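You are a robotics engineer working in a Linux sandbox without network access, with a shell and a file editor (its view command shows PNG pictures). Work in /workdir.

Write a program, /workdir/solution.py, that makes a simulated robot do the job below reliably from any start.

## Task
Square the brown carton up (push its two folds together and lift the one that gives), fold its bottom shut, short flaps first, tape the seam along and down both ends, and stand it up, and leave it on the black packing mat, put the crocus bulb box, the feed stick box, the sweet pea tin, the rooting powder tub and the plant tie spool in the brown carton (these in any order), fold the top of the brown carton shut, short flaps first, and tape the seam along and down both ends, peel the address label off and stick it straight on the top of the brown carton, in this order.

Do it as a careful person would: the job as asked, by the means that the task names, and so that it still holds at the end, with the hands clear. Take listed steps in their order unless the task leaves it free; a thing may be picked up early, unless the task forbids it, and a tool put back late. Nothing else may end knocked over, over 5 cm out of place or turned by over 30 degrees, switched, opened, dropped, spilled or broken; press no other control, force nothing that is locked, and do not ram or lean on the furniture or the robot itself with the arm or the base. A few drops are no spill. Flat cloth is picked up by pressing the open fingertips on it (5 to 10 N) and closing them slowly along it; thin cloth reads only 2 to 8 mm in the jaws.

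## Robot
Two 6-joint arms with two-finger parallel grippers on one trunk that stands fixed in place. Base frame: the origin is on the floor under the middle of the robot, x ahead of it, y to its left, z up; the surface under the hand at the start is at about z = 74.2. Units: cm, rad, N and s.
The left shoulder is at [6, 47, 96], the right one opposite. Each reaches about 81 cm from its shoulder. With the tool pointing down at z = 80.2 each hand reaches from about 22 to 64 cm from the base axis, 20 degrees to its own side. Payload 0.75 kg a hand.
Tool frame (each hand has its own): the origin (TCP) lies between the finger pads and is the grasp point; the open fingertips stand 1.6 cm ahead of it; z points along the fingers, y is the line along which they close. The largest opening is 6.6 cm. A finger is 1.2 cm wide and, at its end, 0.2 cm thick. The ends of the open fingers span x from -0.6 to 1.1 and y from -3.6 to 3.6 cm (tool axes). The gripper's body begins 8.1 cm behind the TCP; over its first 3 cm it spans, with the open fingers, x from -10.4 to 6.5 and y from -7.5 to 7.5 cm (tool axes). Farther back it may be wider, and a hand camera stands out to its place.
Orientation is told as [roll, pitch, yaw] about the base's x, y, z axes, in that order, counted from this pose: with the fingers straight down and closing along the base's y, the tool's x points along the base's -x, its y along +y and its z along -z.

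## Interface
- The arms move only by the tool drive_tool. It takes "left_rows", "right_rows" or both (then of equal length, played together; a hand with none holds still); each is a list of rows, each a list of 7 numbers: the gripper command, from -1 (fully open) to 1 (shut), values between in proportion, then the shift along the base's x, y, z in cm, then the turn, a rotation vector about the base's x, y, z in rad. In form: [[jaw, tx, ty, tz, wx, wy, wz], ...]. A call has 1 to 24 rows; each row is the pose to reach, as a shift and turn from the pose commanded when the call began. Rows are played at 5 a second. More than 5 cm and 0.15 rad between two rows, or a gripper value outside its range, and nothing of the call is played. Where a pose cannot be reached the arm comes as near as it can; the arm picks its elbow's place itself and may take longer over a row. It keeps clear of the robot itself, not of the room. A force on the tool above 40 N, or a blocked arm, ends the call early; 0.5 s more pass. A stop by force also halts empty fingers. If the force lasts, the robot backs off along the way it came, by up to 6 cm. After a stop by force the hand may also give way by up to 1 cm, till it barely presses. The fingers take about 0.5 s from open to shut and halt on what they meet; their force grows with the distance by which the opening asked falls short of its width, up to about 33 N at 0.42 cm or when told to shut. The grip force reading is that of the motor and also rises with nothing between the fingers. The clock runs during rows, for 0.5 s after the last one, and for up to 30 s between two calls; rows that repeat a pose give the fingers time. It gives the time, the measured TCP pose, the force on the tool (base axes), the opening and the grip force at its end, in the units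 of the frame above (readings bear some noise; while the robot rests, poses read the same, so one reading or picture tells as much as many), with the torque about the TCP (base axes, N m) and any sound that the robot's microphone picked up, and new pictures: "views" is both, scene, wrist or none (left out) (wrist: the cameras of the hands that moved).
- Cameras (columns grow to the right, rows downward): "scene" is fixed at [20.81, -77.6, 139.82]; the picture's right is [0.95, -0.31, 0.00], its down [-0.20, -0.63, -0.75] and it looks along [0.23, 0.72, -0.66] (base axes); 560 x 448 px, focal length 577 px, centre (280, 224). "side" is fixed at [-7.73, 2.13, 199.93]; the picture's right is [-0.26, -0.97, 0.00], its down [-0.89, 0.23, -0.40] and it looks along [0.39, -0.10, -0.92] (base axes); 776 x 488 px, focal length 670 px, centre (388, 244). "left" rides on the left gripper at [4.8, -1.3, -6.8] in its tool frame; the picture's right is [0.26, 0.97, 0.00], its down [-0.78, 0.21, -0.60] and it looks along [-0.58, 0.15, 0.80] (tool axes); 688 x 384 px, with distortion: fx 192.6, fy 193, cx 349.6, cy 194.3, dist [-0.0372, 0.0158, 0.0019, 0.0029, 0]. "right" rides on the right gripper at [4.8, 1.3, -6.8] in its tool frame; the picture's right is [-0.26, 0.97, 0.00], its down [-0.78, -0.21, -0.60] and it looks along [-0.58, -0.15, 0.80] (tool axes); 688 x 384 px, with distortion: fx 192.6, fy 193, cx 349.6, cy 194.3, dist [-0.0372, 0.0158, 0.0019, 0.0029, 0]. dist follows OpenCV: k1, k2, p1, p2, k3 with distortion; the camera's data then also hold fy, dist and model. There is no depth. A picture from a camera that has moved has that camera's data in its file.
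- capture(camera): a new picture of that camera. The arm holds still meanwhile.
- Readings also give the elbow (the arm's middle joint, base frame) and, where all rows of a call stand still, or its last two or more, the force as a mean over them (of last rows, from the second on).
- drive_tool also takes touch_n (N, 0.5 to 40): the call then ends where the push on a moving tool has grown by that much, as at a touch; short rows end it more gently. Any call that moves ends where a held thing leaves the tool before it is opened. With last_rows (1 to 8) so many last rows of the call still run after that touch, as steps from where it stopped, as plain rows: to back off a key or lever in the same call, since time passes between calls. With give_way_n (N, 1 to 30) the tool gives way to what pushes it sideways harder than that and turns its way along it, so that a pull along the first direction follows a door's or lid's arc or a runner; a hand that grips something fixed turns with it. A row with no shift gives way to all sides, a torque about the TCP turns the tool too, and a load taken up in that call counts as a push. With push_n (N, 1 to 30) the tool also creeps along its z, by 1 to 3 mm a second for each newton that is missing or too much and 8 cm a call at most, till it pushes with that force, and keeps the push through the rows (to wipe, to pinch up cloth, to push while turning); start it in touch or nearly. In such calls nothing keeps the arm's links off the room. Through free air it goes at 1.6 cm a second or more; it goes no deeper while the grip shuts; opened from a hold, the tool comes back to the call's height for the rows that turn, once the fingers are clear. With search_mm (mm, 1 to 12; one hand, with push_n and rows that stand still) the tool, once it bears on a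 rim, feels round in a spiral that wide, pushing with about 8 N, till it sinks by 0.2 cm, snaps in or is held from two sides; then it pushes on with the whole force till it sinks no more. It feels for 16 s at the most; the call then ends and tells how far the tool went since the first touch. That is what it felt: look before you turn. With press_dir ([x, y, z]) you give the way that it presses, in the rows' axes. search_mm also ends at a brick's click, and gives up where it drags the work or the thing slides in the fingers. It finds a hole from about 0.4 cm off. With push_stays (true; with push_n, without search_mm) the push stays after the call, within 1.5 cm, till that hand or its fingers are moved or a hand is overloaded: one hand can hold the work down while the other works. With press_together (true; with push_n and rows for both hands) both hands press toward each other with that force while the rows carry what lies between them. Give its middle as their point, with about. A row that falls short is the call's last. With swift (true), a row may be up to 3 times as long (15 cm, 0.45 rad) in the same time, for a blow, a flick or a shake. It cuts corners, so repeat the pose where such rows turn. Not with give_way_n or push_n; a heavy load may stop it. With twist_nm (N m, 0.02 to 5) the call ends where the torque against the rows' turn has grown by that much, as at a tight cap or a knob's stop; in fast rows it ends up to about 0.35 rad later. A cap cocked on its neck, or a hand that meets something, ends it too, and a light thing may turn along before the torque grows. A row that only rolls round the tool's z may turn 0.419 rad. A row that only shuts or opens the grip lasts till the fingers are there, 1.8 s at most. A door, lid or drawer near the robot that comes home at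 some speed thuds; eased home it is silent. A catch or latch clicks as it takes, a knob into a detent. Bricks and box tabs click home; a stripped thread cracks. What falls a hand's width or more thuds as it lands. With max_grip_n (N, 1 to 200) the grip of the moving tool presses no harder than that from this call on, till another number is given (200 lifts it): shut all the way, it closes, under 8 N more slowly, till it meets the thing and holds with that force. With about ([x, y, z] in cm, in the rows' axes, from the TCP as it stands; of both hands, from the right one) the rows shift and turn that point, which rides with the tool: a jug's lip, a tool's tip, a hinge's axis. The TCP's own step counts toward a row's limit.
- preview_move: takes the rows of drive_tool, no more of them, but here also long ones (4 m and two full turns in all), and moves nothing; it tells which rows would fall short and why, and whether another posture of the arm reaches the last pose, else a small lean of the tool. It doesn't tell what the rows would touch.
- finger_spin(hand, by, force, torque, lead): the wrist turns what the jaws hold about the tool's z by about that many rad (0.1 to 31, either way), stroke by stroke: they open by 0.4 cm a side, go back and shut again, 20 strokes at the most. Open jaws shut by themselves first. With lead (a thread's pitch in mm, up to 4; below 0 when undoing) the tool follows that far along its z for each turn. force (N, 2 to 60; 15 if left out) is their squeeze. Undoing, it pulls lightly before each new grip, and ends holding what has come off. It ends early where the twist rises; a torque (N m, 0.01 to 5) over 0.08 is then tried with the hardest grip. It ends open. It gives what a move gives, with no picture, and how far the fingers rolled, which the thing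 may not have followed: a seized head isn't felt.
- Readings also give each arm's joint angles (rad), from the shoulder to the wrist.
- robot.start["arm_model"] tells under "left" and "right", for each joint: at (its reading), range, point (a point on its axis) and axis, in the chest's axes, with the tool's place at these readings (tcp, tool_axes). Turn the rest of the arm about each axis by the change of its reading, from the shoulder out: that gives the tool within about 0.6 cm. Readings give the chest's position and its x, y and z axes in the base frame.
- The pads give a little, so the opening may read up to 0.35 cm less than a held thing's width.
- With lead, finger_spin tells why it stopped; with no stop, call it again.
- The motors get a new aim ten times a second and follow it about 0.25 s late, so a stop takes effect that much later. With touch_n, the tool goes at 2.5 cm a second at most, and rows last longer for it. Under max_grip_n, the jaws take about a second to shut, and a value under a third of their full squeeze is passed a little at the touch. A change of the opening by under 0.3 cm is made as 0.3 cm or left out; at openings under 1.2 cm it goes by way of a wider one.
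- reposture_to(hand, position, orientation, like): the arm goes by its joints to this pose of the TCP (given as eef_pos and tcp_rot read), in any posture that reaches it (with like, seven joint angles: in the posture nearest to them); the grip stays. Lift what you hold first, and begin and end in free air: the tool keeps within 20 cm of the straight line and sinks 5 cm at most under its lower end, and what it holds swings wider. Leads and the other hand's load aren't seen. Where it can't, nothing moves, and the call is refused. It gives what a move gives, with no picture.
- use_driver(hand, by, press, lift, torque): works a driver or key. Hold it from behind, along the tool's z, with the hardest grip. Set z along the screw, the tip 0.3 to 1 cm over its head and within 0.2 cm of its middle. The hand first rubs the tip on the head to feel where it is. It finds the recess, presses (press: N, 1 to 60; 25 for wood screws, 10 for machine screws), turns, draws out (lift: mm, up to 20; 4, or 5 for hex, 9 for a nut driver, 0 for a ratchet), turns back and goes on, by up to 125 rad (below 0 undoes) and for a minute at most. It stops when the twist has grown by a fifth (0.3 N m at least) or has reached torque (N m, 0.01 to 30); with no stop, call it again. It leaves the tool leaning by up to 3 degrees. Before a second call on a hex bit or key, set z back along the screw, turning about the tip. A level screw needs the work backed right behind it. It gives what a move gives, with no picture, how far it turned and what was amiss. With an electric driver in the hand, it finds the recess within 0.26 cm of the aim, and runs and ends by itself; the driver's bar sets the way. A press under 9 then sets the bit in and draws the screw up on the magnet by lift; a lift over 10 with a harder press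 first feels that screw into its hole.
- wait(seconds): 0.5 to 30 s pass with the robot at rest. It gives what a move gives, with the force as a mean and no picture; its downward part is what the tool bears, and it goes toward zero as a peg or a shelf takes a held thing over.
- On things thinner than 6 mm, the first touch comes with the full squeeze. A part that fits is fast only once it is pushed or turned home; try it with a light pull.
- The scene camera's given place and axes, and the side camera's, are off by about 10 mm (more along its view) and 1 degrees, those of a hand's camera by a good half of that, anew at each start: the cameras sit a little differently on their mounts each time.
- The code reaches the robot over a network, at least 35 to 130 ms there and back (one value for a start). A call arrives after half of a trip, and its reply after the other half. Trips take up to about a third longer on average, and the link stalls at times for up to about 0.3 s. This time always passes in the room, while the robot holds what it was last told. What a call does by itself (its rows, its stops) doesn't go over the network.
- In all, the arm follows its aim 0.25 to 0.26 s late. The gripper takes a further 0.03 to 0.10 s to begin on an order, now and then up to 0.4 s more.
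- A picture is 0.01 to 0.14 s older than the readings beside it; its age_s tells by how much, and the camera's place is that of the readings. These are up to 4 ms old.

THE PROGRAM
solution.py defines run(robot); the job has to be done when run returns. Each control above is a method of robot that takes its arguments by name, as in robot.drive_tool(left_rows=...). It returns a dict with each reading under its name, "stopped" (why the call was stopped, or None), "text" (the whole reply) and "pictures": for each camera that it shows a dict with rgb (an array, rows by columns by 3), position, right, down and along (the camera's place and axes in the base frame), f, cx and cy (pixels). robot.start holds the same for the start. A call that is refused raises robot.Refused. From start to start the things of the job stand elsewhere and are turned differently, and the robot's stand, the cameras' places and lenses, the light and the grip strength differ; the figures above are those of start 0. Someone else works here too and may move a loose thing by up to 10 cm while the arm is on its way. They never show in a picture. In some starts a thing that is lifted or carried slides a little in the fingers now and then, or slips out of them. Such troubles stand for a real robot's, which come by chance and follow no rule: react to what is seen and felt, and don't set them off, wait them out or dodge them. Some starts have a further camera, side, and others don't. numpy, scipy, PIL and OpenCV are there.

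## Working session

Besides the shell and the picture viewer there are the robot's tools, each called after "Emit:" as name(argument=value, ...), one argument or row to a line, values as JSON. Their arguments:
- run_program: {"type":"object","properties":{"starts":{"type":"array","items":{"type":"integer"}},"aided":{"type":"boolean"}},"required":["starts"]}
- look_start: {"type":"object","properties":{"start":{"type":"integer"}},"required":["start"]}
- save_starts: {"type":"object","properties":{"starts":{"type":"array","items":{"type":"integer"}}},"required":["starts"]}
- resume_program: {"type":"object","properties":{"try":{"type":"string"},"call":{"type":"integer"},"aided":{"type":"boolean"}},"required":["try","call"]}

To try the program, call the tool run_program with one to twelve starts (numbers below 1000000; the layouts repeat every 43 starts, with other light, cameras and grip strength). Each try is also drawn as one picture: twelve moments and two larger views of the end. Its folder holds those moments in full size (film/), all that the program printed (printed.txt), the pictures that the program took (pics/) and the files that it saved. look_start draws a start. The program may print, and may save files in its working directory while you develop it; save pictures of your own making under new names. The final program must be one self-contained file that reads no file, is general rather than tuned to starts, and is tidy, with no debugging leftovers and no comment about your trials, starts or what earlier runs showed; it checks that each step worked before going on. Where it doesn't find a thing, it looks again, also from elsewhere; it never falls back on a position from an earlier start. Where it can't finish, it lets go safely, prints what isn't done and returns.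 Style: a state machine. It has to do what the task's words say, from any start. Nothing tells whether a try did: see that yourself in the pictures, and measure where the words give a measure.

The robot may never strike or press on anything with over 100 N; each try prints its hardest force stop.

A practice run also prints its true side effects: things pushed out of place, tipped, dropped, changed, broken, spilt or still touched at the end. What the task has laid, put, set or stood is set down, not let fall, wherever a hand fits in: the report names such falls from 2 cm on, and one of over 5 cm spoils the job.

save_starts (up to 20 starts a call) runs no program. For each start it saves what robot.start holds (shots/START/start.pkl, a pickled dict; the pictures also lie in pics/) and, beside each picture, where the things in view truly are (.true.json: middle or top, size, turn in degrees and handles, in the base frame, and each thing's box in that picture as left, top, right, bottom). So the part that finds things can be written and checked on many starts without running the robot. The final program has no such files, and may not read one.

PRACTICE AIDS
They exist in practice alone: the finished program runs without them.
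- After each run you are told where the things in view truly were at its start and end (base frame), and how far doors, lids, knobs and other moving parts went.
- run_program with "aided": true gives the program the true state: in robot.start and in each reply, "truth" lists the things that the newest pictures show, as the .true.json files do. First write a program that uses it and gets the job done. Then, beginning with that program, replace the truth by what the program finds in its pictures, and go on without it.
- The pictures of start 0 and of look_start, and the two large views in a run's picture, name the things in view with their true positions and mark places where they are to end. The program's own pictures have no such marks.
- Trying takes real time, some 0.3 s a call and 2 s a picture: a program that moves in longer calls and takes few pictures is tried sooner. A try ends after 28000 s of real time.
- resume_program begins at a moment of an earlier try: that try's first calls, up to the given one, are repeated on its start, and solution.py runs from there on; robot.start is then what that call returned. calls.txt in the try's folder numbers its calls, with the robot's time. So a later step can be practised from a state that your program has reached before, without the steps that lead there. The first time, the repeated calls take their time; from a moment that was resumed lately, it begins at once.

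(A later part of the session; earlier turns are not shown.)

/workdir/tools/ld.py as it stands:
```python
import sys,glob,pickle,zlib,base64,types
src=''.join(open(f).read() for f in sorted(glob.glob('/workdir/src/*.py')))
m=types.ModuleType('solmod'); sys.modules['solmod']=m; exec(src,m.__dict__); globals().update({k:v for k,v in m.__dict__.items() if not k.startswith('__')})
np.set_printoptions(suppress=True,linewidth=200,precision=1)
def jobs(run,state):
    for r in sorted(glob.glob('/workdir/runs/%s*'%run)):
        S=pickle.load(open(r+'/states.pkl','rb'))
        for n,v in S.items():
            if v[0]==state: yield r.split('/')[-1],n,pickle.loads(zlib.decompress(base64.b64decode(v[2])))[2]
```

```bash
cd /workdir && sed -n 640,965p src/70_job.py
```

```text
              'no hand gets at the %s' % thing.name)

    def make_room(self):
        """Move aside the goods that will be in the way, or that no hand will get at once the carton stands."""
        in_the_way = sorted(filter(self.is_in_the_way, self.goods), key=lambda thing: (-thing.base, -thing.pose[1]))
        if not in_the_way:
            return 'square_up' if self.carton.flat else 'pack'
        if not any(map(self.move_aside, in_the_way)):
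            self.clear_round(in_the_way[0])
        return 'make_room'

    def pack(self):
        """Put the next of the goods into the carton: the left hand brings it near, the right one puts it in."""
        robot, right, carton, thing = self.robot, self.right, self.carton, self.goods[0]
        pitches = (-15, -10, -20, -5, -25)
        grip = next(self.grips(right, thing, thing.place, 0.3, pitches), None)
        if grip is None:
            places = [vec(*(self.stage[:2] + way), yaw, TABLE_Z) for way in product((0, 2), (0, 2, -2, 4)) for yaw in (65, 50, 80)]
            places = [place for place in places if any(self.grips(right, thing, place, 0.9, pitches))]
            if not self.bring(self.left, thing, places):
                self.clear_round(thing)
            return 'pack'
        self.straighten()
        self.park(self.left)
        self.pick_up(right, thing, grip)
        across, up, roll = SLOTS[thing.name]
        slot = vec(*carton.at(0, across)[:2], carton.pose[2], FLOOR_Z + up)
        self.set_down(*astride(thing, slot, 0, grip[1], roll)[:2], up=20 - up)
        self.goods.pop(0)
        return 'pack' if self.goods else 'fold_short_flaps'

    # ------------------------------------------------------------------------ taping

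    def rolling_up(self):
        """Stops for the roller's lower end while the gun, which is too heavy to lift flat, rolls upright on it."""
        lying, upright = frame(-Z, self.gun.axes[:, 0]), gun_tool(CLOSING_YAW, BALANCED) @ about(X, 5)
        shares = np.linspace(self.handle_roll() / 87, 1, 16)
        tools = [between((ZERO, lying), (ZERO, upright), share)[1] for share in shares]
        aside = np.clip(35 + self.gun.pose[1] - self.carton.pose[1], 0, 6) * np.clip(4 * (shares - shares[0]), 0, 1)
        pressed = 0.7 * np.clip(np.arange(15, -1, -1) / 4, 0, 1)
        return [(at_height(self.gun.pose, TABLE_Z + 0.1 + 1.2 * norm(tool[:2, 2]) - down) - way * Y, tool)
                for tool, way, down in zip(tools, aside, pressed)]

    def handle_roll(self):
        """By how much the hand must roll at the gun's handle for the forearm to stay within its range."""
        def spare(roll):
            return min(0.05, margin(self.right.true.inverse(*self.at_handle(roll=roll), bend=-1)))
        return max((10.5, 12, 14, 16, 18), key=spare)

    def at_handle(self, up=0.0, ahead=0.0, roll=None):
        axes, roll = self.gun.axes, (roll or self.handle_roll()) + 0.3 * up
        return at_height(self.gun.pose, 76.1 + up) + axes @ vec(ahead - 18.6, 3.36, 0), axes @ about(X, roll) @ frame(-Z, X)

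    def bend_right_wrist(self, bend):
        """Swing the wrist over to its other bend, at a place with free air all round."""
        tools = {1: DOWN, -1: about(X, 20) @ frame(-Z, X)}
        for place in (vec(36, -48, 95), vec(34, -54, 98), vec(38, -52, 101)):
            if self.right.bend != bend:
                self.robot.travel({self.right: Goal(place, tools[-bend], self.right.opening, ZERO)})
                with suppress(Failed):
                    self.robot.reposture(self.right, place, tools[bend], bend)
        check(self.right.bend == bend, 'the right wrist does not swing over')

    def hover_over_gun(self):
        for up in (17, 21, 15, 19):
            before = self.gun.pose
            self.robot.travel({self.right: Goal(*self.at_handle(up, 4), FULL_WIDTH, ZERO)})
            views = self.eyes.look('right')
            seen = self.gun.track(views) or self.see(self.gun, views + self.eyes.look('scene'))
            self.note(self.gun)
            if seen and norm((self.gun.pose - before) * [1, 1, 0.2]) < 3:
                return
        raise Failed('the tape gun is not to be seen')

    def regrip(self):
        """Loosen the fingers on the gun, which stands balanced on its roller, and wriggle them deeper onto its handle."""
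        robot, right = self.robot, self.right
        robot.set_opening(right, 2.8)
        right.point, right.load = ROLLER * [1, 0, 1], (0.001, ZERO)
        tool = gun_tool(CLOSING_YAW, BALANCED)
        robot.move(right, *[(right.wanted + tool @ vec(along, 0, deeper), tool)
                            for along, deeper in ((-0.6, 0.4), (0.6, 1), (-0.6, 1.4), (0, 1.4))], step=0.7, touching=True)
        robot.set_opening(right, 0, rows=2)
        right.point = ROLLER + 2.9 * Z

    def take_gun(self):
        robot, right = self.robot, self.right
        self.bend_right_wrist(-1)
        self.hover_over_gun()
        robot.move(right, self.at_handle(6), opening=4.3)
        robot.move(right, self.at_handle(), step=1.2)
        robot.settle(right)
        robot.set_opening(right, 0, rows=2)
        dbg('gun')
        self.in_hand = right, self.gun, None
        self.gun_home = self.gun.pose if self.gun_home is None else self.gun_home
        check(1.6 < right.width < 3.3, 'the tape gun is not in the hand')
        del robot.room[self.gun.name]
        right.point, right.load = ROLLER + 2.9 * Z, (0.003, ZERO)
        robot.move(right, *self.rolling_up(), touching=True)
        self.regrip()
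        right.load, right.carried = (0.005, GUN_MIDDLE), GUN_BALLS
        robot.shift(right, 4.7 * Z)
        dbg('up')
        check(1.5 < right.width < 2.4, 'the tape gun has slid in the hand')

    def put_gun_back(self):
        robot, right = self.robot, self.right
        self.gun.pose = self.gun_home
        stops = self.rolling_up()[::-1]
        robot.travel({right: Goal(stops[0][0] + 6.7 * Z, stops[0][1], 0, ROLLER + 2.9 * Z)})
        robot.move(right, (stops[0][0] + 1.2 * Z,), step=1.5)
        right.load = (0.003, ZERO)
        robot.move(right, *stops, touching=True)
        right.empty_hand()
        right.point = ZERO
        robot.move(right, self.at_handle(), step=1, touching=True)
        robot.set_opening(right, 4.3, rows=2)
        self.in_hand = None
        self.note(self.gun)
        robot.move(right, self.at_handle(7))
        self.bend_right_wrist(1)

    def on_seam(self, s, up, tilt, down=0.0):
        """A stop for the roller's axle, at a place along the seam and above the carton's rim."""
        skew = (SKEW if self.carton.rim == UPTURNED_RIM else -SKEW) * (abs(s) > 12.3)
        return self.carton.at(s, 0, up), gun_tool(self.carton.pose[2] - skew, tilt) @ self.seat.T, -down * Z

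    def roll(self, *stops):
        """Lead the roller through the stops. Gives how often tape was heard to come off the roll."""
        before = self.robot.sounds.count('rip')
        self.robot.move(self.right, *stops, step=1, touching=True)
        gun_dbg(self.carton)
        return self.robot.sounds.count('rip') - before

    def feel_end(self, end, up, tilt):
        """Creep up to an end wall till the roller is held back. Gives where along the seam it first touched."""
        robot, right, lags = self.robot, self.right, []
        start = 14.7 - end / 2
        robot.move(right, *[self.on_seam(end * s, up, tilt) for s in (start + 0.8, start)], step=0.5, touching=True)
        for s in np.arange(start - 0.3, 10, -0.3):
            robot.move(right, self.on_seam(end * s, up, tilt), touching=True)
            lags.append(end * (right.at - right.wanted) @ self.carton.e)
            if lags[-1] > np.median(lags) + 0.45:
                print('#lags', s, np.round(np.array(lags) * 10).astype(int))
                return s + lags[-1] - np.median(lags)
        raise Failed('the roller finds no end wall')

    def tape_end(self, end, first, last):
        """Roll along an end wall from one (height, tilt) to another, gently, for the push twists the gun in the fingers."""
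        carton = self.carton
        carton.pose[:2] += end * (self.feel_end(end, *first) - 12.4) * carton.e[:2]

        def on_wall(force, share=0.0):
            return (*self.on_seam(end * 12.4, *(first + (last - first) * share))[:2], -end * force * carton.e)

        def stroke(force):
            return self.roll(*[on_wall(force + 0.6 * share, share) for share in np.linspace(0, 1, 6)])

        force = 3.0
        if end > 0:
            self.roll(self.on_seam(13.1, *first), on_wall(0))
            force = next((force for force in np.arange(2.8, 7, 0.6) if self.roll(on_wall(force), on_wall(force))), None)
            check(force, 'the tape does not catch')
        check(any(stroke(force + more) for more in (1.5, 2.3, 3.1)), 'the tape does not stick to an end wall')
        self.roll(on_wall(0, 1))

    def tape_seam(self):
        """Lay the tape up one end wall, along the seam and down the other wall, and tear it off over the blade."""
        robot, left, right, carton = self.robot, self.left, self.right, self.carton

        def roll(*stops):
            return self.roll(*[self.on_seam(*stop) for stop in stops])

        def goal(*stop):
            return Goal(*self.on_seam(*stop)[:2], 0, right.point)

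        def steepest(s, up, tilts):
            return max(tilts, key=lambda tilt: min(0.4, robot.clearance(right, goal(s, up, tilt), ['carton'])))

        hold, side = carton.at(1, 4, 0.55), azimuth(carton.pose[2] + 122)
        robot.travel({right: goal(16, 4, -10)})
        self.look_at_seat()
        first = steepest(15, -4.2, range(-50, -5, 5))
        robot.travel({right: goal(15, -4, first)})
        robot.settle(right)
        robot.sounds = ''
        self.tape_end(1, vec(-3.1, first), vec(0.8, first))
        roll((14.1, 0.8, first), (14.1, 3.5, -15), (11, 3.5, -10))
        self.look_at_seat()
        roll((9.5, 3.3, -10), (9.4, 2.3, -10), (9.4, 1.8, -10, 8), (9.4, 1.8, -10, 8))
        rips = roll((3, 1.8, -5, 8))
        check(norm(right.at - right.wanted) < 1.5, 'the roller does not get round the corner')
        robot.move(left, (None, None, ZERO), (left.wanted + 3 * Z - carton.e,))
        robot.travel({left: Goal(hold + 7 * side + 2.5 * Z, leaning(side, 58, -Z), 0)})
        rips += roll((-3.5, 1.8, 10, 8), (-9, 1.7, 25, 8))
        robot.move(left, (hold + 1.5 * Z,))
        robot.move(left, (hold, None, -16 * Z), touching=True)
        corner, last = (steepest(-14, up, range(70, 57, -2)) for up in (-0.9, -4))
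        dbg('tilt %d %d %d' % (first, corner, last))
        rips += roll((-12.3, 1.4, 30, 6), (-13.6, 1, 36, 5), (-14.4, 0.2, 50), (-14.8, -0.5, corner))
        check(rips > 3, 'the tape does not stick along the seam')
        self.look_at_seat()
        self.tape_end(-1, vec(-0.6, corner), vec(-3.7, last))
        roll((-19, -4, 45), (-22, 5, 23))
        check(robot.sounds.count('snap') == 1, 'the tape is not cut in one piece')

    # ------------------------------------------------------------------------ the label

    def slide_over(self):
        """Slide the carton to the left of the mat, out of the way to the label."""
        self.locate(self.carton)
        self.slide_carton(vec(*self.mat.pose[:2], 0) + vec(-1, 11, 15))
        return 'put_label_on'

    def put_label_on(self):
        """Peel the label off by its free end, lay it along the seam, pin it with the left hand and let go."""
        robot, left, right, carton, label = self.robot, self.left, self.right, self.carton, self.label
        self.locate(label, [right])
        self.bend_right_wrist(-1)
        ahead = label.axes[:, 0]
        pinch = at_height(label.centre - 3.6 * ahead, label.base + label.size[2] - 0.15)
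        tool = max((label_tool(label.pose[2], dip) for dip in (22, 28, 34)),
                   key=lambda tool: min(0.8, robot.clearance(right, Goal(pinch - 2 * ahead, tool, 3), ['feeder', 'label'])))
        robot.travel({right: Goal(pinch - 5 * ahead + Z, tool, 3), left: self.on_label(3, 8, 8, 0)})
        robot.move(right, (pinch - 2.5 * ahead,), step=1.5)
        robot.settle(right)
        robot.move(right, (pinch,), step=0.7, touching=True)
        robot.set_opening(right, 0, rows=2)
        good_dbg('pinched', right, label, 'right')
        robot.move(right, *[(pinch - back * ahead + up * Z,) for back, up in ((6, 6), (10, 9), (10, 14))], step=0.8)
        good_dbg('peeled', right, label, 'right', 'scene')
        right.carried = LABEL_BALLS
        robot.travel({right: Goal(carton.at(-1.5, 0, 12), label_tool(carton.pose[2]), 0)}, speed=0.5)
        robot.move(right, (carton.at(-1.5, 0, 8.4),), step=1.5)
        robot.settle(right)
        good_dbg('over', right, label, 'right', 'left')
        check(not label.track(self.eyes.look('scene')), 'the label is still on its feeder')
        robot.rows_per_call = 8
        robot.move(right, *[(carton.at(s, 0, up),) for s, up in ((-1.5, 5.4), (-2.6, 3.4), (-3.4, 1.6))], step=0.7)
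        good_dbg('laid', right, label, 'left')
        robot.move(left, self.on_label(3, 0, 2.5)[:2])
        robot.move(left, (carton.at(3, 0, 0.5),), (None, None, -8 * Z), step=1, touching=True)
        robot.set_opening(right, 1.3, rows=2)
        right.empty_hand()
        robot.move(right, (carton.at(-8.4, 0, 1.6),), step=0.6, touching=True)
        robot.move(right, (carton.at(-12, 0, 8),), (carton.at(-14, -5, 14),))
        good_dbg('out', right, label, 'left')
        label.pose, label.base = carton.pose[:3].copy(), carton.rim + 0.4 - label.size[2]
        return 'press_label'

    def on_label(self, s, n, up, opening=3.2):
        carton = self.carton
        return Goal(carton.at(s, n, up), leaning(carton.n, 42, -carton.n), opening)

    def press_label(self):
        """Dab the label down all over with the left fingertips."""
        robot, left, carton, label = self.robot, self.left, self.carton, self.label
        robot.move(left, (None, None, ZERO), (left.wanted + 2 * Z,))
        robot.move(left, self.on_label(3, 0, 3)[:2], opening=3.2)
        before = label.centre
        for along, across in product((3.2, -3.2), (0, 2.7, -2.7)):
            place = at_height(before, carton.rim + 0.5) + label.axes @ vec(along, across, 0)
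            robot.move(left, (place + 2 * Z,), (place,), (None, None, -8 * Z), step=1.5, touching=True)
            robot.move(left, (None, None, ZERO), (place + 2.5 * Z,), step=1.5)
            good_dbg('dab', left, label)
        self.locate(label, [left])
        check(norm(label.centre - before) < 1.3, 'the label is not pressed down all over')
        check(abs(wrap(label.pose[2] - carton.pose[2], 180)) < 8, 'the label is not straight')
        return 'done'

    # ------------------------------------------------------------------------ troubles

    def draw_back(self, arm):
        """Bring a hand out of touch, the way it came and up."""
        with suppress(Failed):
            self.robot.move(arm, (None, None, ZERO), touching=True)
        if arm.width > 0.2 and not (self.in_hand and self.in_hand[0] is arm):
            self.robot.set_opening(arm, max(arm.width, 4))
        for way in (2 * Z - arm.tool[:, 2], Z, -arm.tool[:, 2]):
            try:
                return self.robot.shift(arm, unit(way) * np.clip(97 - arm.wanted[2], 0.1, 12), step=1.5)
            except Failed:
                continue

    def free_hands(self):
        """Draw the hands back, and put what one of them holds back where it was."""
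        for arm in self.right, self.left:
            self.draw_back(arm)
        if self.in_hand:
            arm, thing, taken = self.in_hand
            if thing is self.gun and arm.width > 1:
                self.put_gun_back()
            elif arm.width > 1:
                self.set_down(*taken, width=arm.width)
            self.in_hand = None
            arm.empty_hand()
            self.note(thing)
        if self.label.base == TABLE_Z:
            self.bend_right_wrist(1)
            self.park(self.left, self.right)
            for arm in self.robot.arms:
                self.robot.reposture(arm, arm.p + Z, arm.tool, 1)

    def step(self, state):
        """Run a state and give the next one. After a trouble, free the hands and try again."""
        for self.attempt in range(TRIES):
            try:
                return getattr(self, state)()
            except Failed as trouble:
                print('%s: %s' % (state, trouble))
            for _ in range(2):
                with suppress(Failed):
                    self.free_hands()
                    break
        raise Failed('it did not work in %d tries' % TRIES)


def run(robot):
    job, state = Job(robot), 'survey'
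    try:
        while state != 'done':
            state = job.step(state)
    except (Failed, robot.Refused) as trouble:
        print('Not done: %s and all after it (%s).' % (state.replace('_', ' '), trouble))
```

```bash
cd /workdir && cat src/60_things.py
```

```text
# ---------------------------------------------------------------------------- the things

CARD = dict(card=1, tape=1, yellow=0)
ROLLER = vec(18.6, 3.36, 0)             # of the tape gun, from where its handle is held, in tool axes


class Thing:
    """A thing made of parts (palette, faces in its own axes), and the pose (x, y, yaw) it was last seen at."""

    slack = (8,)                        # degrees of doubt in its angles for each cm in its place

    def __init__(self, name, size, parts, period=180.0, middle=(0, 0), least=0.4):
        self.name, self.size, self.period, self.middle, self.least = name, vec(*size), period, vec(*middle, 0), least
        self.palettes, self.faces = zip(*parts)
        self.pose, self.base, self.least_area = None, TABLE_Z, 0.4 * size[0] * size[1]
        if not period:
            self.slack = (0,)

    @property
    def axes(self):
        return about(Z, self.pose[2])

    @property
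    def place(self):
        return vec(*self.pose[:3], self.base)

    @property
    def flat(self):
        return self.size[2] < 2

    @property
    def centre(self):
        return vec(*self.pose[:2], self.base + self.size[2] / 2) + self.axes @ self.middle

    def shapes(self, poses):
        return [posed(faces + self.base * Z, poses) for faces in self.faces]

    def solid(self):
        return Solid(self.centre, self.size, self.axes, round=not self.period)

    def refine(self, views, guess, spread, judge=min, **options):
        """The pose near the guess that fits best, and how well: above 1 if it is the thing.

        `judge` picks the part that counts; on the carton that is the last, which has the thing's own colour.
        """
        pose, contrasts, areas = fit(views, self.palettes, self.shapes, guess, spread * vec(1, 1, *self.slack), **options)
        marks = contrasts / self.least
        return pose, min(marks[-1] if self.base > MAT_Z else judge(marks), areas.max() / self.least_area)

    def track(self, views, guess=None, spread=1.0, **options):
        """Look for the thing near a guess, by default where it was; True if it is seen there."""
        pose, quality = self.refine(views, self.pose if guess is None else guess, spread, **options)
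        if quality > 1:
            self.take(pose)
        return quality > 1

    def take(self, pose):
        self.pose = pose

    def find(self, views, box, taken=()):
        """Look for the thing anywhere in the box (x0, x1, y0, y1), except on the taken solids."""
        if self.faces[0] is None:
            guesses = [self.pose + np.pad(way, (0, len(self.pose) - 2)) for way in product((-7, 0, 7), repeat=2)]
            best = max((self.refine(views, guess, 2, rounds=8) for guess in guesses), key=lambda result: result[1])
            return self.track(views, best[0])
        heights = [self.base + faces[..., 2].max() for faces in self.faces]
        best = (None, 0.0)
        for place in likely_places(views, self.palettes, heights, min(self.size[:2]), box, taken, 3):
            for yaw in np.arange(0, self.period or 1, 60):
                trial = self.refine(views, (*(place - about(Z, yaw)[:2] @ self.middle), yaw), 2, rounds=8)
                best = max(best, trial, key=lambda result: result[1])
            if best[1] > 1.3:
                break
        return best[1] > 0.5 and self.track(views, (*best[0][:2], wrap(best[0][2], self.period or 1)), 0.6)


def printed_box(name, colour, size):
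    faces = block((-size[0] / 2, size[0] / 2), (-size[1] / 2, size[1] / 2), (0, size[2]))
    return Thing(name, size, [({colour: 1, 'pale': 1, 'dark': 0}, faces), ({colour: 1}, faces)], least=0.18)


def goods():
    """What goes into the carton, in the order of packing."""
    return [printed_box('feed stick box', 'yellow', (10, 4.5, 2.4)),
            printed_box('crocus bulb box', 'purple', (9, 5.5, 4)),
            printed_box('sweet pea tin', 'blue', (7.5, 5, 2.2)),
            Thing('rooting powder tub', (4.4, 4.4, 4), [(dict(red=1), drum(2.2, (3.2, 4)))], period=0),
            Thing('plant tie spool', (4.5, 4.5, 4), [(dict(card=1), drum(2.25, (3.7, 4))),
                                                     (dict(twine=1), drum(2.0, (0.3, 3.7)))], period=0, least=(0.25, 0.08))]


class TapeGun(Thing):
    """The gun as it lies on its side. Its origin is the roller and its handle points along -x."""

    HUB = vec(-10.3, 6.35, 0)

    def __init__(self):
        red = np.concatenate([block((-29.2, -16.3), (2.55, 4.55), (1.5, 4.45)), drum(3.6, (5.3, 5.5), 12) + self.HUB])
        super().__init__('tape gun', (31, 5.6, 5.6), [(dict(red=1), red)], period=360, middle=(-14, 2), least=0.5)
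        self.least_area = 35

    def solid(self):
        hub = vec(*self.pose[:2], self.centre[2]) + self.axes @ self.HUB
        return Solids([super().solid(), Solid(hub, (11.2, 11.2, 5.6), round=True)])

    @staticmethod
    def seat(views, arm):
        """Where the handle sits in the arm's fingers, and by how much the gun has swivelled about them."""
        handle = block((-10.6, 2.3), (-1, 1), (-1.45, 1.45))
        tape = np.concatenate([drum(5.6, (-2.4, 2.4), 12) + vec(8.3, -3, 0), drum(1.5, (-2.4, 2.4)) + ROLLER])

        def shapes(poses):
            axes = arm.tool @ Rotation.from_rotvec(poses[:, 3:], degrees=True).as_matrix()
            return [np.einsum('cij,fkj->cfki', axes, faces) + (arm.p + poses[:, :3] @ arm.tool.T)[:, None, None]
                    for faces in (handle, tape)]

        pose, contrasts, _ = fit(views, [dict(red=1, dark=0), dict(tape=1, card=-0.5, dark=0)], shapes,
                                 (0, 0, -1.8, 0, 1, 0), (0.6, 0.2, 0.8, 1.5, 3, 1.5), on_bench=False, rounds=20)
        check(contrasts.min() > 0.15, 'the tape gun is not to be seen in the hand')
        return pose[:3] * [1, 0, 1], pose[4]


def packing_mat():
    mat = Thing('mat', (30, 44, 0.2), [(dict(dark=1, card=0.3), block((-15, 15), (-22, 22), (0, 0.2))[5:])], least=0.2)
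    mat.slack = (0.5,)
    return mat


def address_label():
    faces = block((-5.7, 5.7), (-3.8, 3.8), (0, 7.5))[5:]
    return Thing('label', (11.4, 7.6, 7.5), [(dict(pale=1, dark=-0.6), faces)])


def flat_carton():
    """Its x runs from the bottom flaps to the top flaps; its two folds lie at the ends of y."""
    faces = np.concatenate([block((-12.55, 12.55), (-18.2, 18.2), (0.2, 1.1)), block((-5, 5), (-18.6, 18.6), (0.2, 1.1))])
    return Thing('carton', (25, 37, 1.3), [(CARD, faces)], least=0.5)


class Tube(Thing):
    """The carton on its front wall. Its pose is that wall's, and the angle at which the end walls rise."""

    slack = (3, 6)

    def __init__(self, pose):
        super().__init__('carton', (25, 30, 16), [(CARD, None)], least=0.55)
        self.pose = pose

    def shapes(self, poses):
        rise = 15.35 * (np.outer(sin(poses[:, 3]), Z) - np.outer(cos(poses[:, 3]), Y))
        ring = np.stack([0 * rise + 11.2 * Y, 0 * rise - 11.2 * Y, rise - 11.2 * Y, rise + 11.2 * Y], 1) + (MAT_Z + 0.2) * Z
        ahead = np.roll(ring, 1, 1)
        return [posed(np.stack([ring - 12.55 * X, ring + 12.55 * X, ahead + 12.55 * X, ahead - 12.55 * X], 2), poses)]

    @property
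    def back_wall(self):
        return vec(*self.pose[:2], MAT_Z + 0.2) + self.axes @ (15.35 * vec(0, -cos(self.pose[3]), sin(self.pose[3])))

    def solid(self):
        return Solid(at_height((self.back_wall[:2] + self.pose[:2]) / 2, 82), (25, 23 + 15 * abs(cos(self.pose[3])), 16), self.axes)


HALF_LENGTH, HALF_WIDTH, FLAP = 11.35, 7.85, 7.5
UPRIGHT_RIM, UPTURNED_RIM = 84.6, 91.8


class Carton(Thing):
    """The carton as it stands. Its pose also has its skew and how far its four upper flaps lean in.

    Its own axes are e along the seam, n across it, and z; the flaps are those at +e, -e, +n and -n.
    """

    def __init__(self, rim, pose):
        super().__init__('carton', (2 * HALF_LENGTH, 2 * HALF_WIDTH, rim - TABLE_Z), [(CARD, None)], least=0.5)
        self.rim, self.pose, self.flaps_seen = rim, vec(*pose), None

    def take(self, pose):
        """Outlines tell the flaps' angles only roughly, so these are kept apart."""
        self.pose[:4], self.flaps_seen = pose[:4], pose[4:]

    @property
    def e(self):
        return azimuth(self.pose[2])

    @property
    def n(self):
        return azimuth(self.pose[2] + 90)

    @property
    def flaps(self):
        return self.pose[4:]

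    @property
    def slack(self):
        return (3, 3, *np.where(self.flaps == 90, 0, 10))

    def at(self, s=0.0, n=0.0, up=0.0):
        """A point told from the middle of the rim."""
        return vec(*self.pose[:2], self.rim + up) + s * self.e + n * self.n

    def shapes(self, poses):
        body = block((-HALF_LENGTH, HALF_LENGTH), (-HALF_WIDTH, HALF_WIDTH), (MAT_Z + 0.1, self.rim))
        faces = list(np.repeat(body[:4 if self.rim == UPTURNED_RIM else 5, None], len(poses), 1))
        for angle, out, far, half, up in zip(poses[:, 4:].T, (X, -X, Y, -Y), (11.25, 11.25, 7.75, 7.75),
                                             (7.15, 7.15, 10.65, 10.65), (0, 0, 0.35, 0.35)):
            ends = out * far + (self.rim + up) * Z + np.outer([1, -1, -1, 1], np.cross(Z, out)) * half
            faces.append(ends + (np.outer(cos(angle), Z) - np.outer(sin(angle), out))[:, None] * vec(0, 0, FLAP, FLAP)[:, None])
        faces = np.stack(faces, 1)
        faces[..., 0] += faces[..., 1] * sin(poses[:, 3, None, None])
        return [posed(faces, poses)]

    def solid(self):
        flaps = [Solid(face.mean(0), (norm(face[1] - face[0]), 1.5, FLAP), frame(face[2] - face[1], face[1] - face[0]))
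                 for face in self.shapes(self.pose[None])[0][0, -4:]]
        return Solids([super().solid()] + flaps)
```

```bash
cd /workdir && cat tmp/x11.py; echo ------; cat tmp/look.py; echo ------; cat tmp/ih3.py; echo -----; cat tmp/seatld.py; echo ----; cat tmp/g4.py
```

```text
VAR='A'
def true_seat():
    g=T('red tape gun'); R=JOB.right
    h=(vec(*g['handles'][0])-R.p)@R.tool; d=(vec(*g['centre'])-R.p)@R.tool-h
    return np.degrees((d[2]-0.23)/9.35),h
def keep(views,tag):
    out=[]
    for v in views:
        d=dict(vars(v)); d['rgb']=cv2.imencode('.png',v.rgb)[1]; d['open']=np.packbits(v.open); d['inside']=np.packbits(v.inside); d['colours']=None; d['arms']=None; out.append(d)
    pickle.dump((tag,VAR,out,T('red tape gun'),JOB.right.p,JOB.right.tool,JOB.carton.pose,JOB.carton.rim,JOB.right.width),open('seat%03d.pkl'%LINK.n,'wb'))
def look_at_seat(self):
    views=self.eyes.look('left','scene','right') if self.tries<2 else self.eyes.look('right')
    th,h=true_seat()
    if self.tries<2: keep(views,'s')
    self.seat=about(Y,-th)@about(X,-5.5 if VAR=='A' else 0)
    self.right.point=vec(0,0,h[2]+4.3*sin(th))+self.seat@(ROLLER*[1,1,0])
    print('#%d seat %.1f'%(LINK.n,th),h,'w%.2f'%self.right.width)
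Job.look_at_seat=look_at_seat
def gun_dbg(carton):
    LINK.capture(camera='right'); g=T('red tape gun'); R=JOB.right
    if g: open('gun.txt','a').write(repr((LINK.n,g,T('brown carton'),R.p.tolist(),R.tool.tolist(),carton.pose.tolist(),carton.rim))+'\n')
def regrip(self):
    robot, right = self.robot, self.right
    if VAR=='A': return
    robot.set_opening(right, 2.8)
    right.point, right.load = ROLLER * [1, 0, 1], (0.001, ZERO)
    tool = gun_tool(CLOSING_YAW, BALANCED)
    way=((-0.6,0.3),(0.6,0.7),(-0.6,0.7),(0.6,0.6),(0,0.6)) if VAR=='B' else ((-0.6,0.4),(0.6,1),(-0.6,1.4),(0.6,1.3),(0,1.2))
    robot.move(right, *[(right.wanted + tool @ vec(along, 0, deeper), tool) for along, deeper in way], step=0.7, touching=True)
    robot.set_opening(right, 0, rows=2)
    right.point = ROLLER + 2.9 * Z
Job.regrip=regrip
_ru=Job.rolling_up
def rolling_up(self):
    global BALANCED
    if VAR!='A': return _ru(self)
    lying, upright = frame(-Z, self.gun.axes[:, 0]), gun_tool(CLOSING_YAW, 10) @ about(X, 5.5)
    shares = np.linspace(self.handle_roll() / 87, 1, 16)
    tools = [between((ZERO, lying), (ZERO, upright), share)[1] for share in shares]
    aside = np.clip(35 + self.gun.pose[1] - self.carton.pose[1], 0, 6) * np.clip(4 * (shares - shares[0]), 0, 1)
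    pressed = 0.7 * np.clip(np.arange(15, -1, -1) / 4, 0, 1)
    return [(at_height(self.gun.pose, TABLE_Z + 0.1 + 1.2 * norm(tool[:2, 2]) - down) - way * Y, tool)
            for tool, way, down in zip(tools, aside, pressed)]
Job.rolling_up=rolling_up
_tg=Job.take_gun
def take_gun(self):
    self.seat=np.eye(3); _tg(self); self.right.point=ROLLER
Job.take_gun=take_gun
_seal=Job.seal
def seal(self):
    global VAR
    k=int(abs(self.carton.pose[0]*1000))%3
    for self.tries in range(NTRY):
        VAR='ABC'[(k+self.tries)%3]; self.attempt=self.tries; print('#%d try'%LINK.n,VAR)
        try: _seal(self); print(VAR,'ok'); self.put_gun_away(); self.park(self.left,self.right); continue
        except Failed as e: print(VAR,str(e)[-24:])
        for _ in range(2):
            with suppress(Failed):
                self.free_hands(); break
    return 'done'
Job.seal=seal
------
def x_ends(self,name):
    robot,c=self.robot,self.carton; ims=[]
    for arm,s in ((self.right,1),(self.left,-1))[bool(self.in_hand):]:
        t=c.at(11.3*s,0,-3); goals=[]
        for dip,turn,roll,d in product((30,45,20,55),(0,30,-30),(-X,-Z,Y,-Y,X),(20,25)):
            sight=-(s*azimuth(c.pose[2]+turn)*cos(dip)+Z*sin(dip))
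            g=Goal(t-d*sight,frame(sight,roll)@about(Y,15),point=self.eyes.mounts[arm.side][0])
            if robot.clearance(arm,g)>2.5: goals.append(g); break
        if not goals: print('no view',s); ims.append(np.zeros((300,300,3),np.uint8)); continue
        try: robot.travel({arm:goals[0]})
        except Failed as e: print('no view',e); ims.append(np.zeros((300,300,3),np.uint8)); continue
        v=self.eyes.look(arm.side)[0]
        u,w=v.pixels(t[None])[0].astype(int); im=cv2.copyMakeBorder(v.rgb[:,:,::-1].copy(),200,200,200,200,0)
        ims.append(cv2.resize(im[w+115:w+285,u+115:u+285],(300,300),interpolation=cv2.INTER_CUBIC))
    cv2.imwrite(name,np.hstack(ims))
_pga=Job.put_gun_away
def put_gun_away(self):
    nxt=_pga(self); x_ends(self,'ends_%s.png'%('bottom' if nxt=='turn_over' else 'top')); return nxt
Job.put_gun_away=put_gun_away
def x_seal(self):
    self.attempt=0
    try: self.seal()
    except Failed as e:
        print('FAILED',e)
        for arm in self.right,self.left: self.draw_back(arm)
    else: self.robot.move(self.left, (None, None, ZERO), (self.left.wanted + 6 * self.carton.n + 5 * Z,))
    if self.in_hand: self.robot.travel({self.right:Goal(*self.on_seam(22,8,-10)[:2],0,ROLLER)})
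    LINK.capture(camera='scene'); x_ends(self,'ends.png')
    return 'done'
def in_hand():
    LINK.capture(camera='right'); g=T('red tape gun'); R=JOB.right
    if not g: return '-'
    h=(vec(*g['handles'][0])-R.p)@R.tool; c=(vec(*g['centre'])-R.p)@R.tool; d=c-h
    return 'h%s c%s lean %.1f w%.2f'%(h,c,np.degrees((d[2]-0.23)/9.35),R.width)
_tg=Job.take_gun
def take_gun(self):
    _tg(self); print('#%d inhand'%LINK.n,in_hand(),'roll',self.handle_roll())
Job.take_gun=take_gun
_os=Job.tape_end
def tape_end(self,end,heights,tilt):
    if end>0: print('#%d inhand'%LINK.n,in_hand())
    _os(self,end,heights,tilt)
Job.tape_end=tape_end
------
exec(open('tmp/seatld.py').read())
import time
def truth(d):
    g,p,tool=d['g'],d['p'],d['tool']
    h=(vec(*g['handles'][0])-p)@tool; c=(vec(*g['centre'])-p)@tool-h; th=np.degrees((c[2]-0.23)/9.35)
    return th,h[2]+22.9*sin(th)
PARTS=[(dict(red=1,dark=0),block((-10.6,2.3),(-1,1),(-1.45,1.45))),
       (dict(tape=1,card=-0.5,dark=0),np.concatenate([drum(5.6,(-2.4,2.4),12)+vec(8.3,-3,0),drum(1.5,(-2.4,2.4))+vec(18.6,3.36,0)]))]
def shapes_of(d):
    def shapes(P):
        R=d['tool']@Rotation.from_rotvec(np.radians(P[:,3:6])).as_matrix()
        return [np.einsum('cij,fkj->cfki',R,f)+(d['p']+P[:,:3]@d['tool'].T)[:,None,None] for _,f in PARTS]
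    return shapes
if __name__=='__main__':
  for cams in sys.argv[1:]:
    E=[]; ims=[]
    for d in S:
        if d['k']==2 and 'left' in cams: continue
        V=[d['V'][c] for c in cams.split(',')]; sh=shapes_of(d); phi=-5.5*(d['var']=='A')
        P,c,a=fit(V,[p for p,_ in PARTS],sh,(0,0,-1.5,phi,1,0),(.3,.2,.8,1.5,3,1.5),on_bench=False,rounds=20)
        t=truth(d); R=Rotation.from_rotvec(np.radians(P[3:])).as_matrix(); e=(-P[4]-t[0],P[2]+18.6*R[2,0]-t[1]); E.append((d['k'],*e,*c,*a,P[3]-phi,P[5]))
        if 'left' not in cams and d['k']<2: continue
        print(d['f'][5:],d['var'],d['k'],'%.1f e%.1f z%.1f'%(t[0],*e),c.round(2).tolist(),end='; ')
        v=V[0]; im=v.rgb[:,:,::-1].copy(); F=np.concatenate([f[0] for f in sh(P[None])])
        for f in F: cv2.polylines(im,[(v.pixels(f)*16).astype(np.int32)],True,(255,255,0),1,cv2.LINE_AA,4)
        u,w=v.pixels(F.mean((0,1))[None])[0].astype(int); im=cv2.copyMakeBorder(im,200,200,200,200,0); ims.append(im[w+80:w+330,u+135:u+265])
    E=np.array(E); print('\n',cams)
    for k in range(3):
        if (E[:,0]==k).any(): print(k,'mean',E[E[:,0]==k,1:].mean(0).round(2).tolist(),'sd',E[E[:,0]==k,1:].std(0).round(2).tolist())
    ims=ims[::len(ims)//24 or 1][:24]; ims+=[0*ims[0]]*(24-len(ims)); cv2.imwrite('tmp/a.png',np.vstack([np.hstack(ims[:12]),np.hstack(ims[12:])]))
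-----
exec(open('tools/ld.py').read())
def load(f):
    tag,var,out,g,p,tool,pose,rim,w=pickle.load(open(f,'rb')); V={}
    for d in out:
        v=View.__new__(View); vars(v).update(d); v.rgb=cv2.imdecode(d['rgb'],1); n=v.size[0]*v.size[1]
        v.open=np.unpackbits(d['open'])[:n].reshape(v.size).astype(bool); v.inside=np.unpackbits(d['inside'])[:n].reshape(v.size).astype(bool); V[v.name]=v
    s=(p+tool@ROLLER-vec(*pose[:2],rim))@azimuth(pose[2])
    return dict(f=f[9:16]+f[-7:-4],var=var,V=V,g=g,p=p,tool=tool,k=0 if s>13.5 else 1 if s>0 else 2,w=w,pose=pose)
S=[load(f) for f in sorted(glob.glob('runs/196_*/seat*.pkl'))]
----
import re,sys,glob
for d in sorted(glob.glob('runs/%s_*'%sys.argv[1])):
    print('\n'+d[-2:],end='')
    for l in open(d+'/log.txt'):
        l=l.strip()
        if m:=re.match(r'#(\d+) try (\w)',l): print('\n  ',m[2],m[1],end=' ')
        elif m:=re.match(r'#\d+ seat (\S+) \[(.*)\] w(\S+)',l): print('<%s z%s w%s>'%(m[1],m[2].split()[2],m[3][:3]),end=' ')
        elif m:=re.match(r'#\d+ heard (.*)',l): print(m[1].replace('rip','r').replace('snap','S').replace(', ',''),end=' ')
        elif m:=re.match(r'#lags (\S+)',l): print('L%.1f'%float(m[1]),end=' ')
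        elif re.match(r'[ABC] ',l): print('|',l[2:],end='')
```

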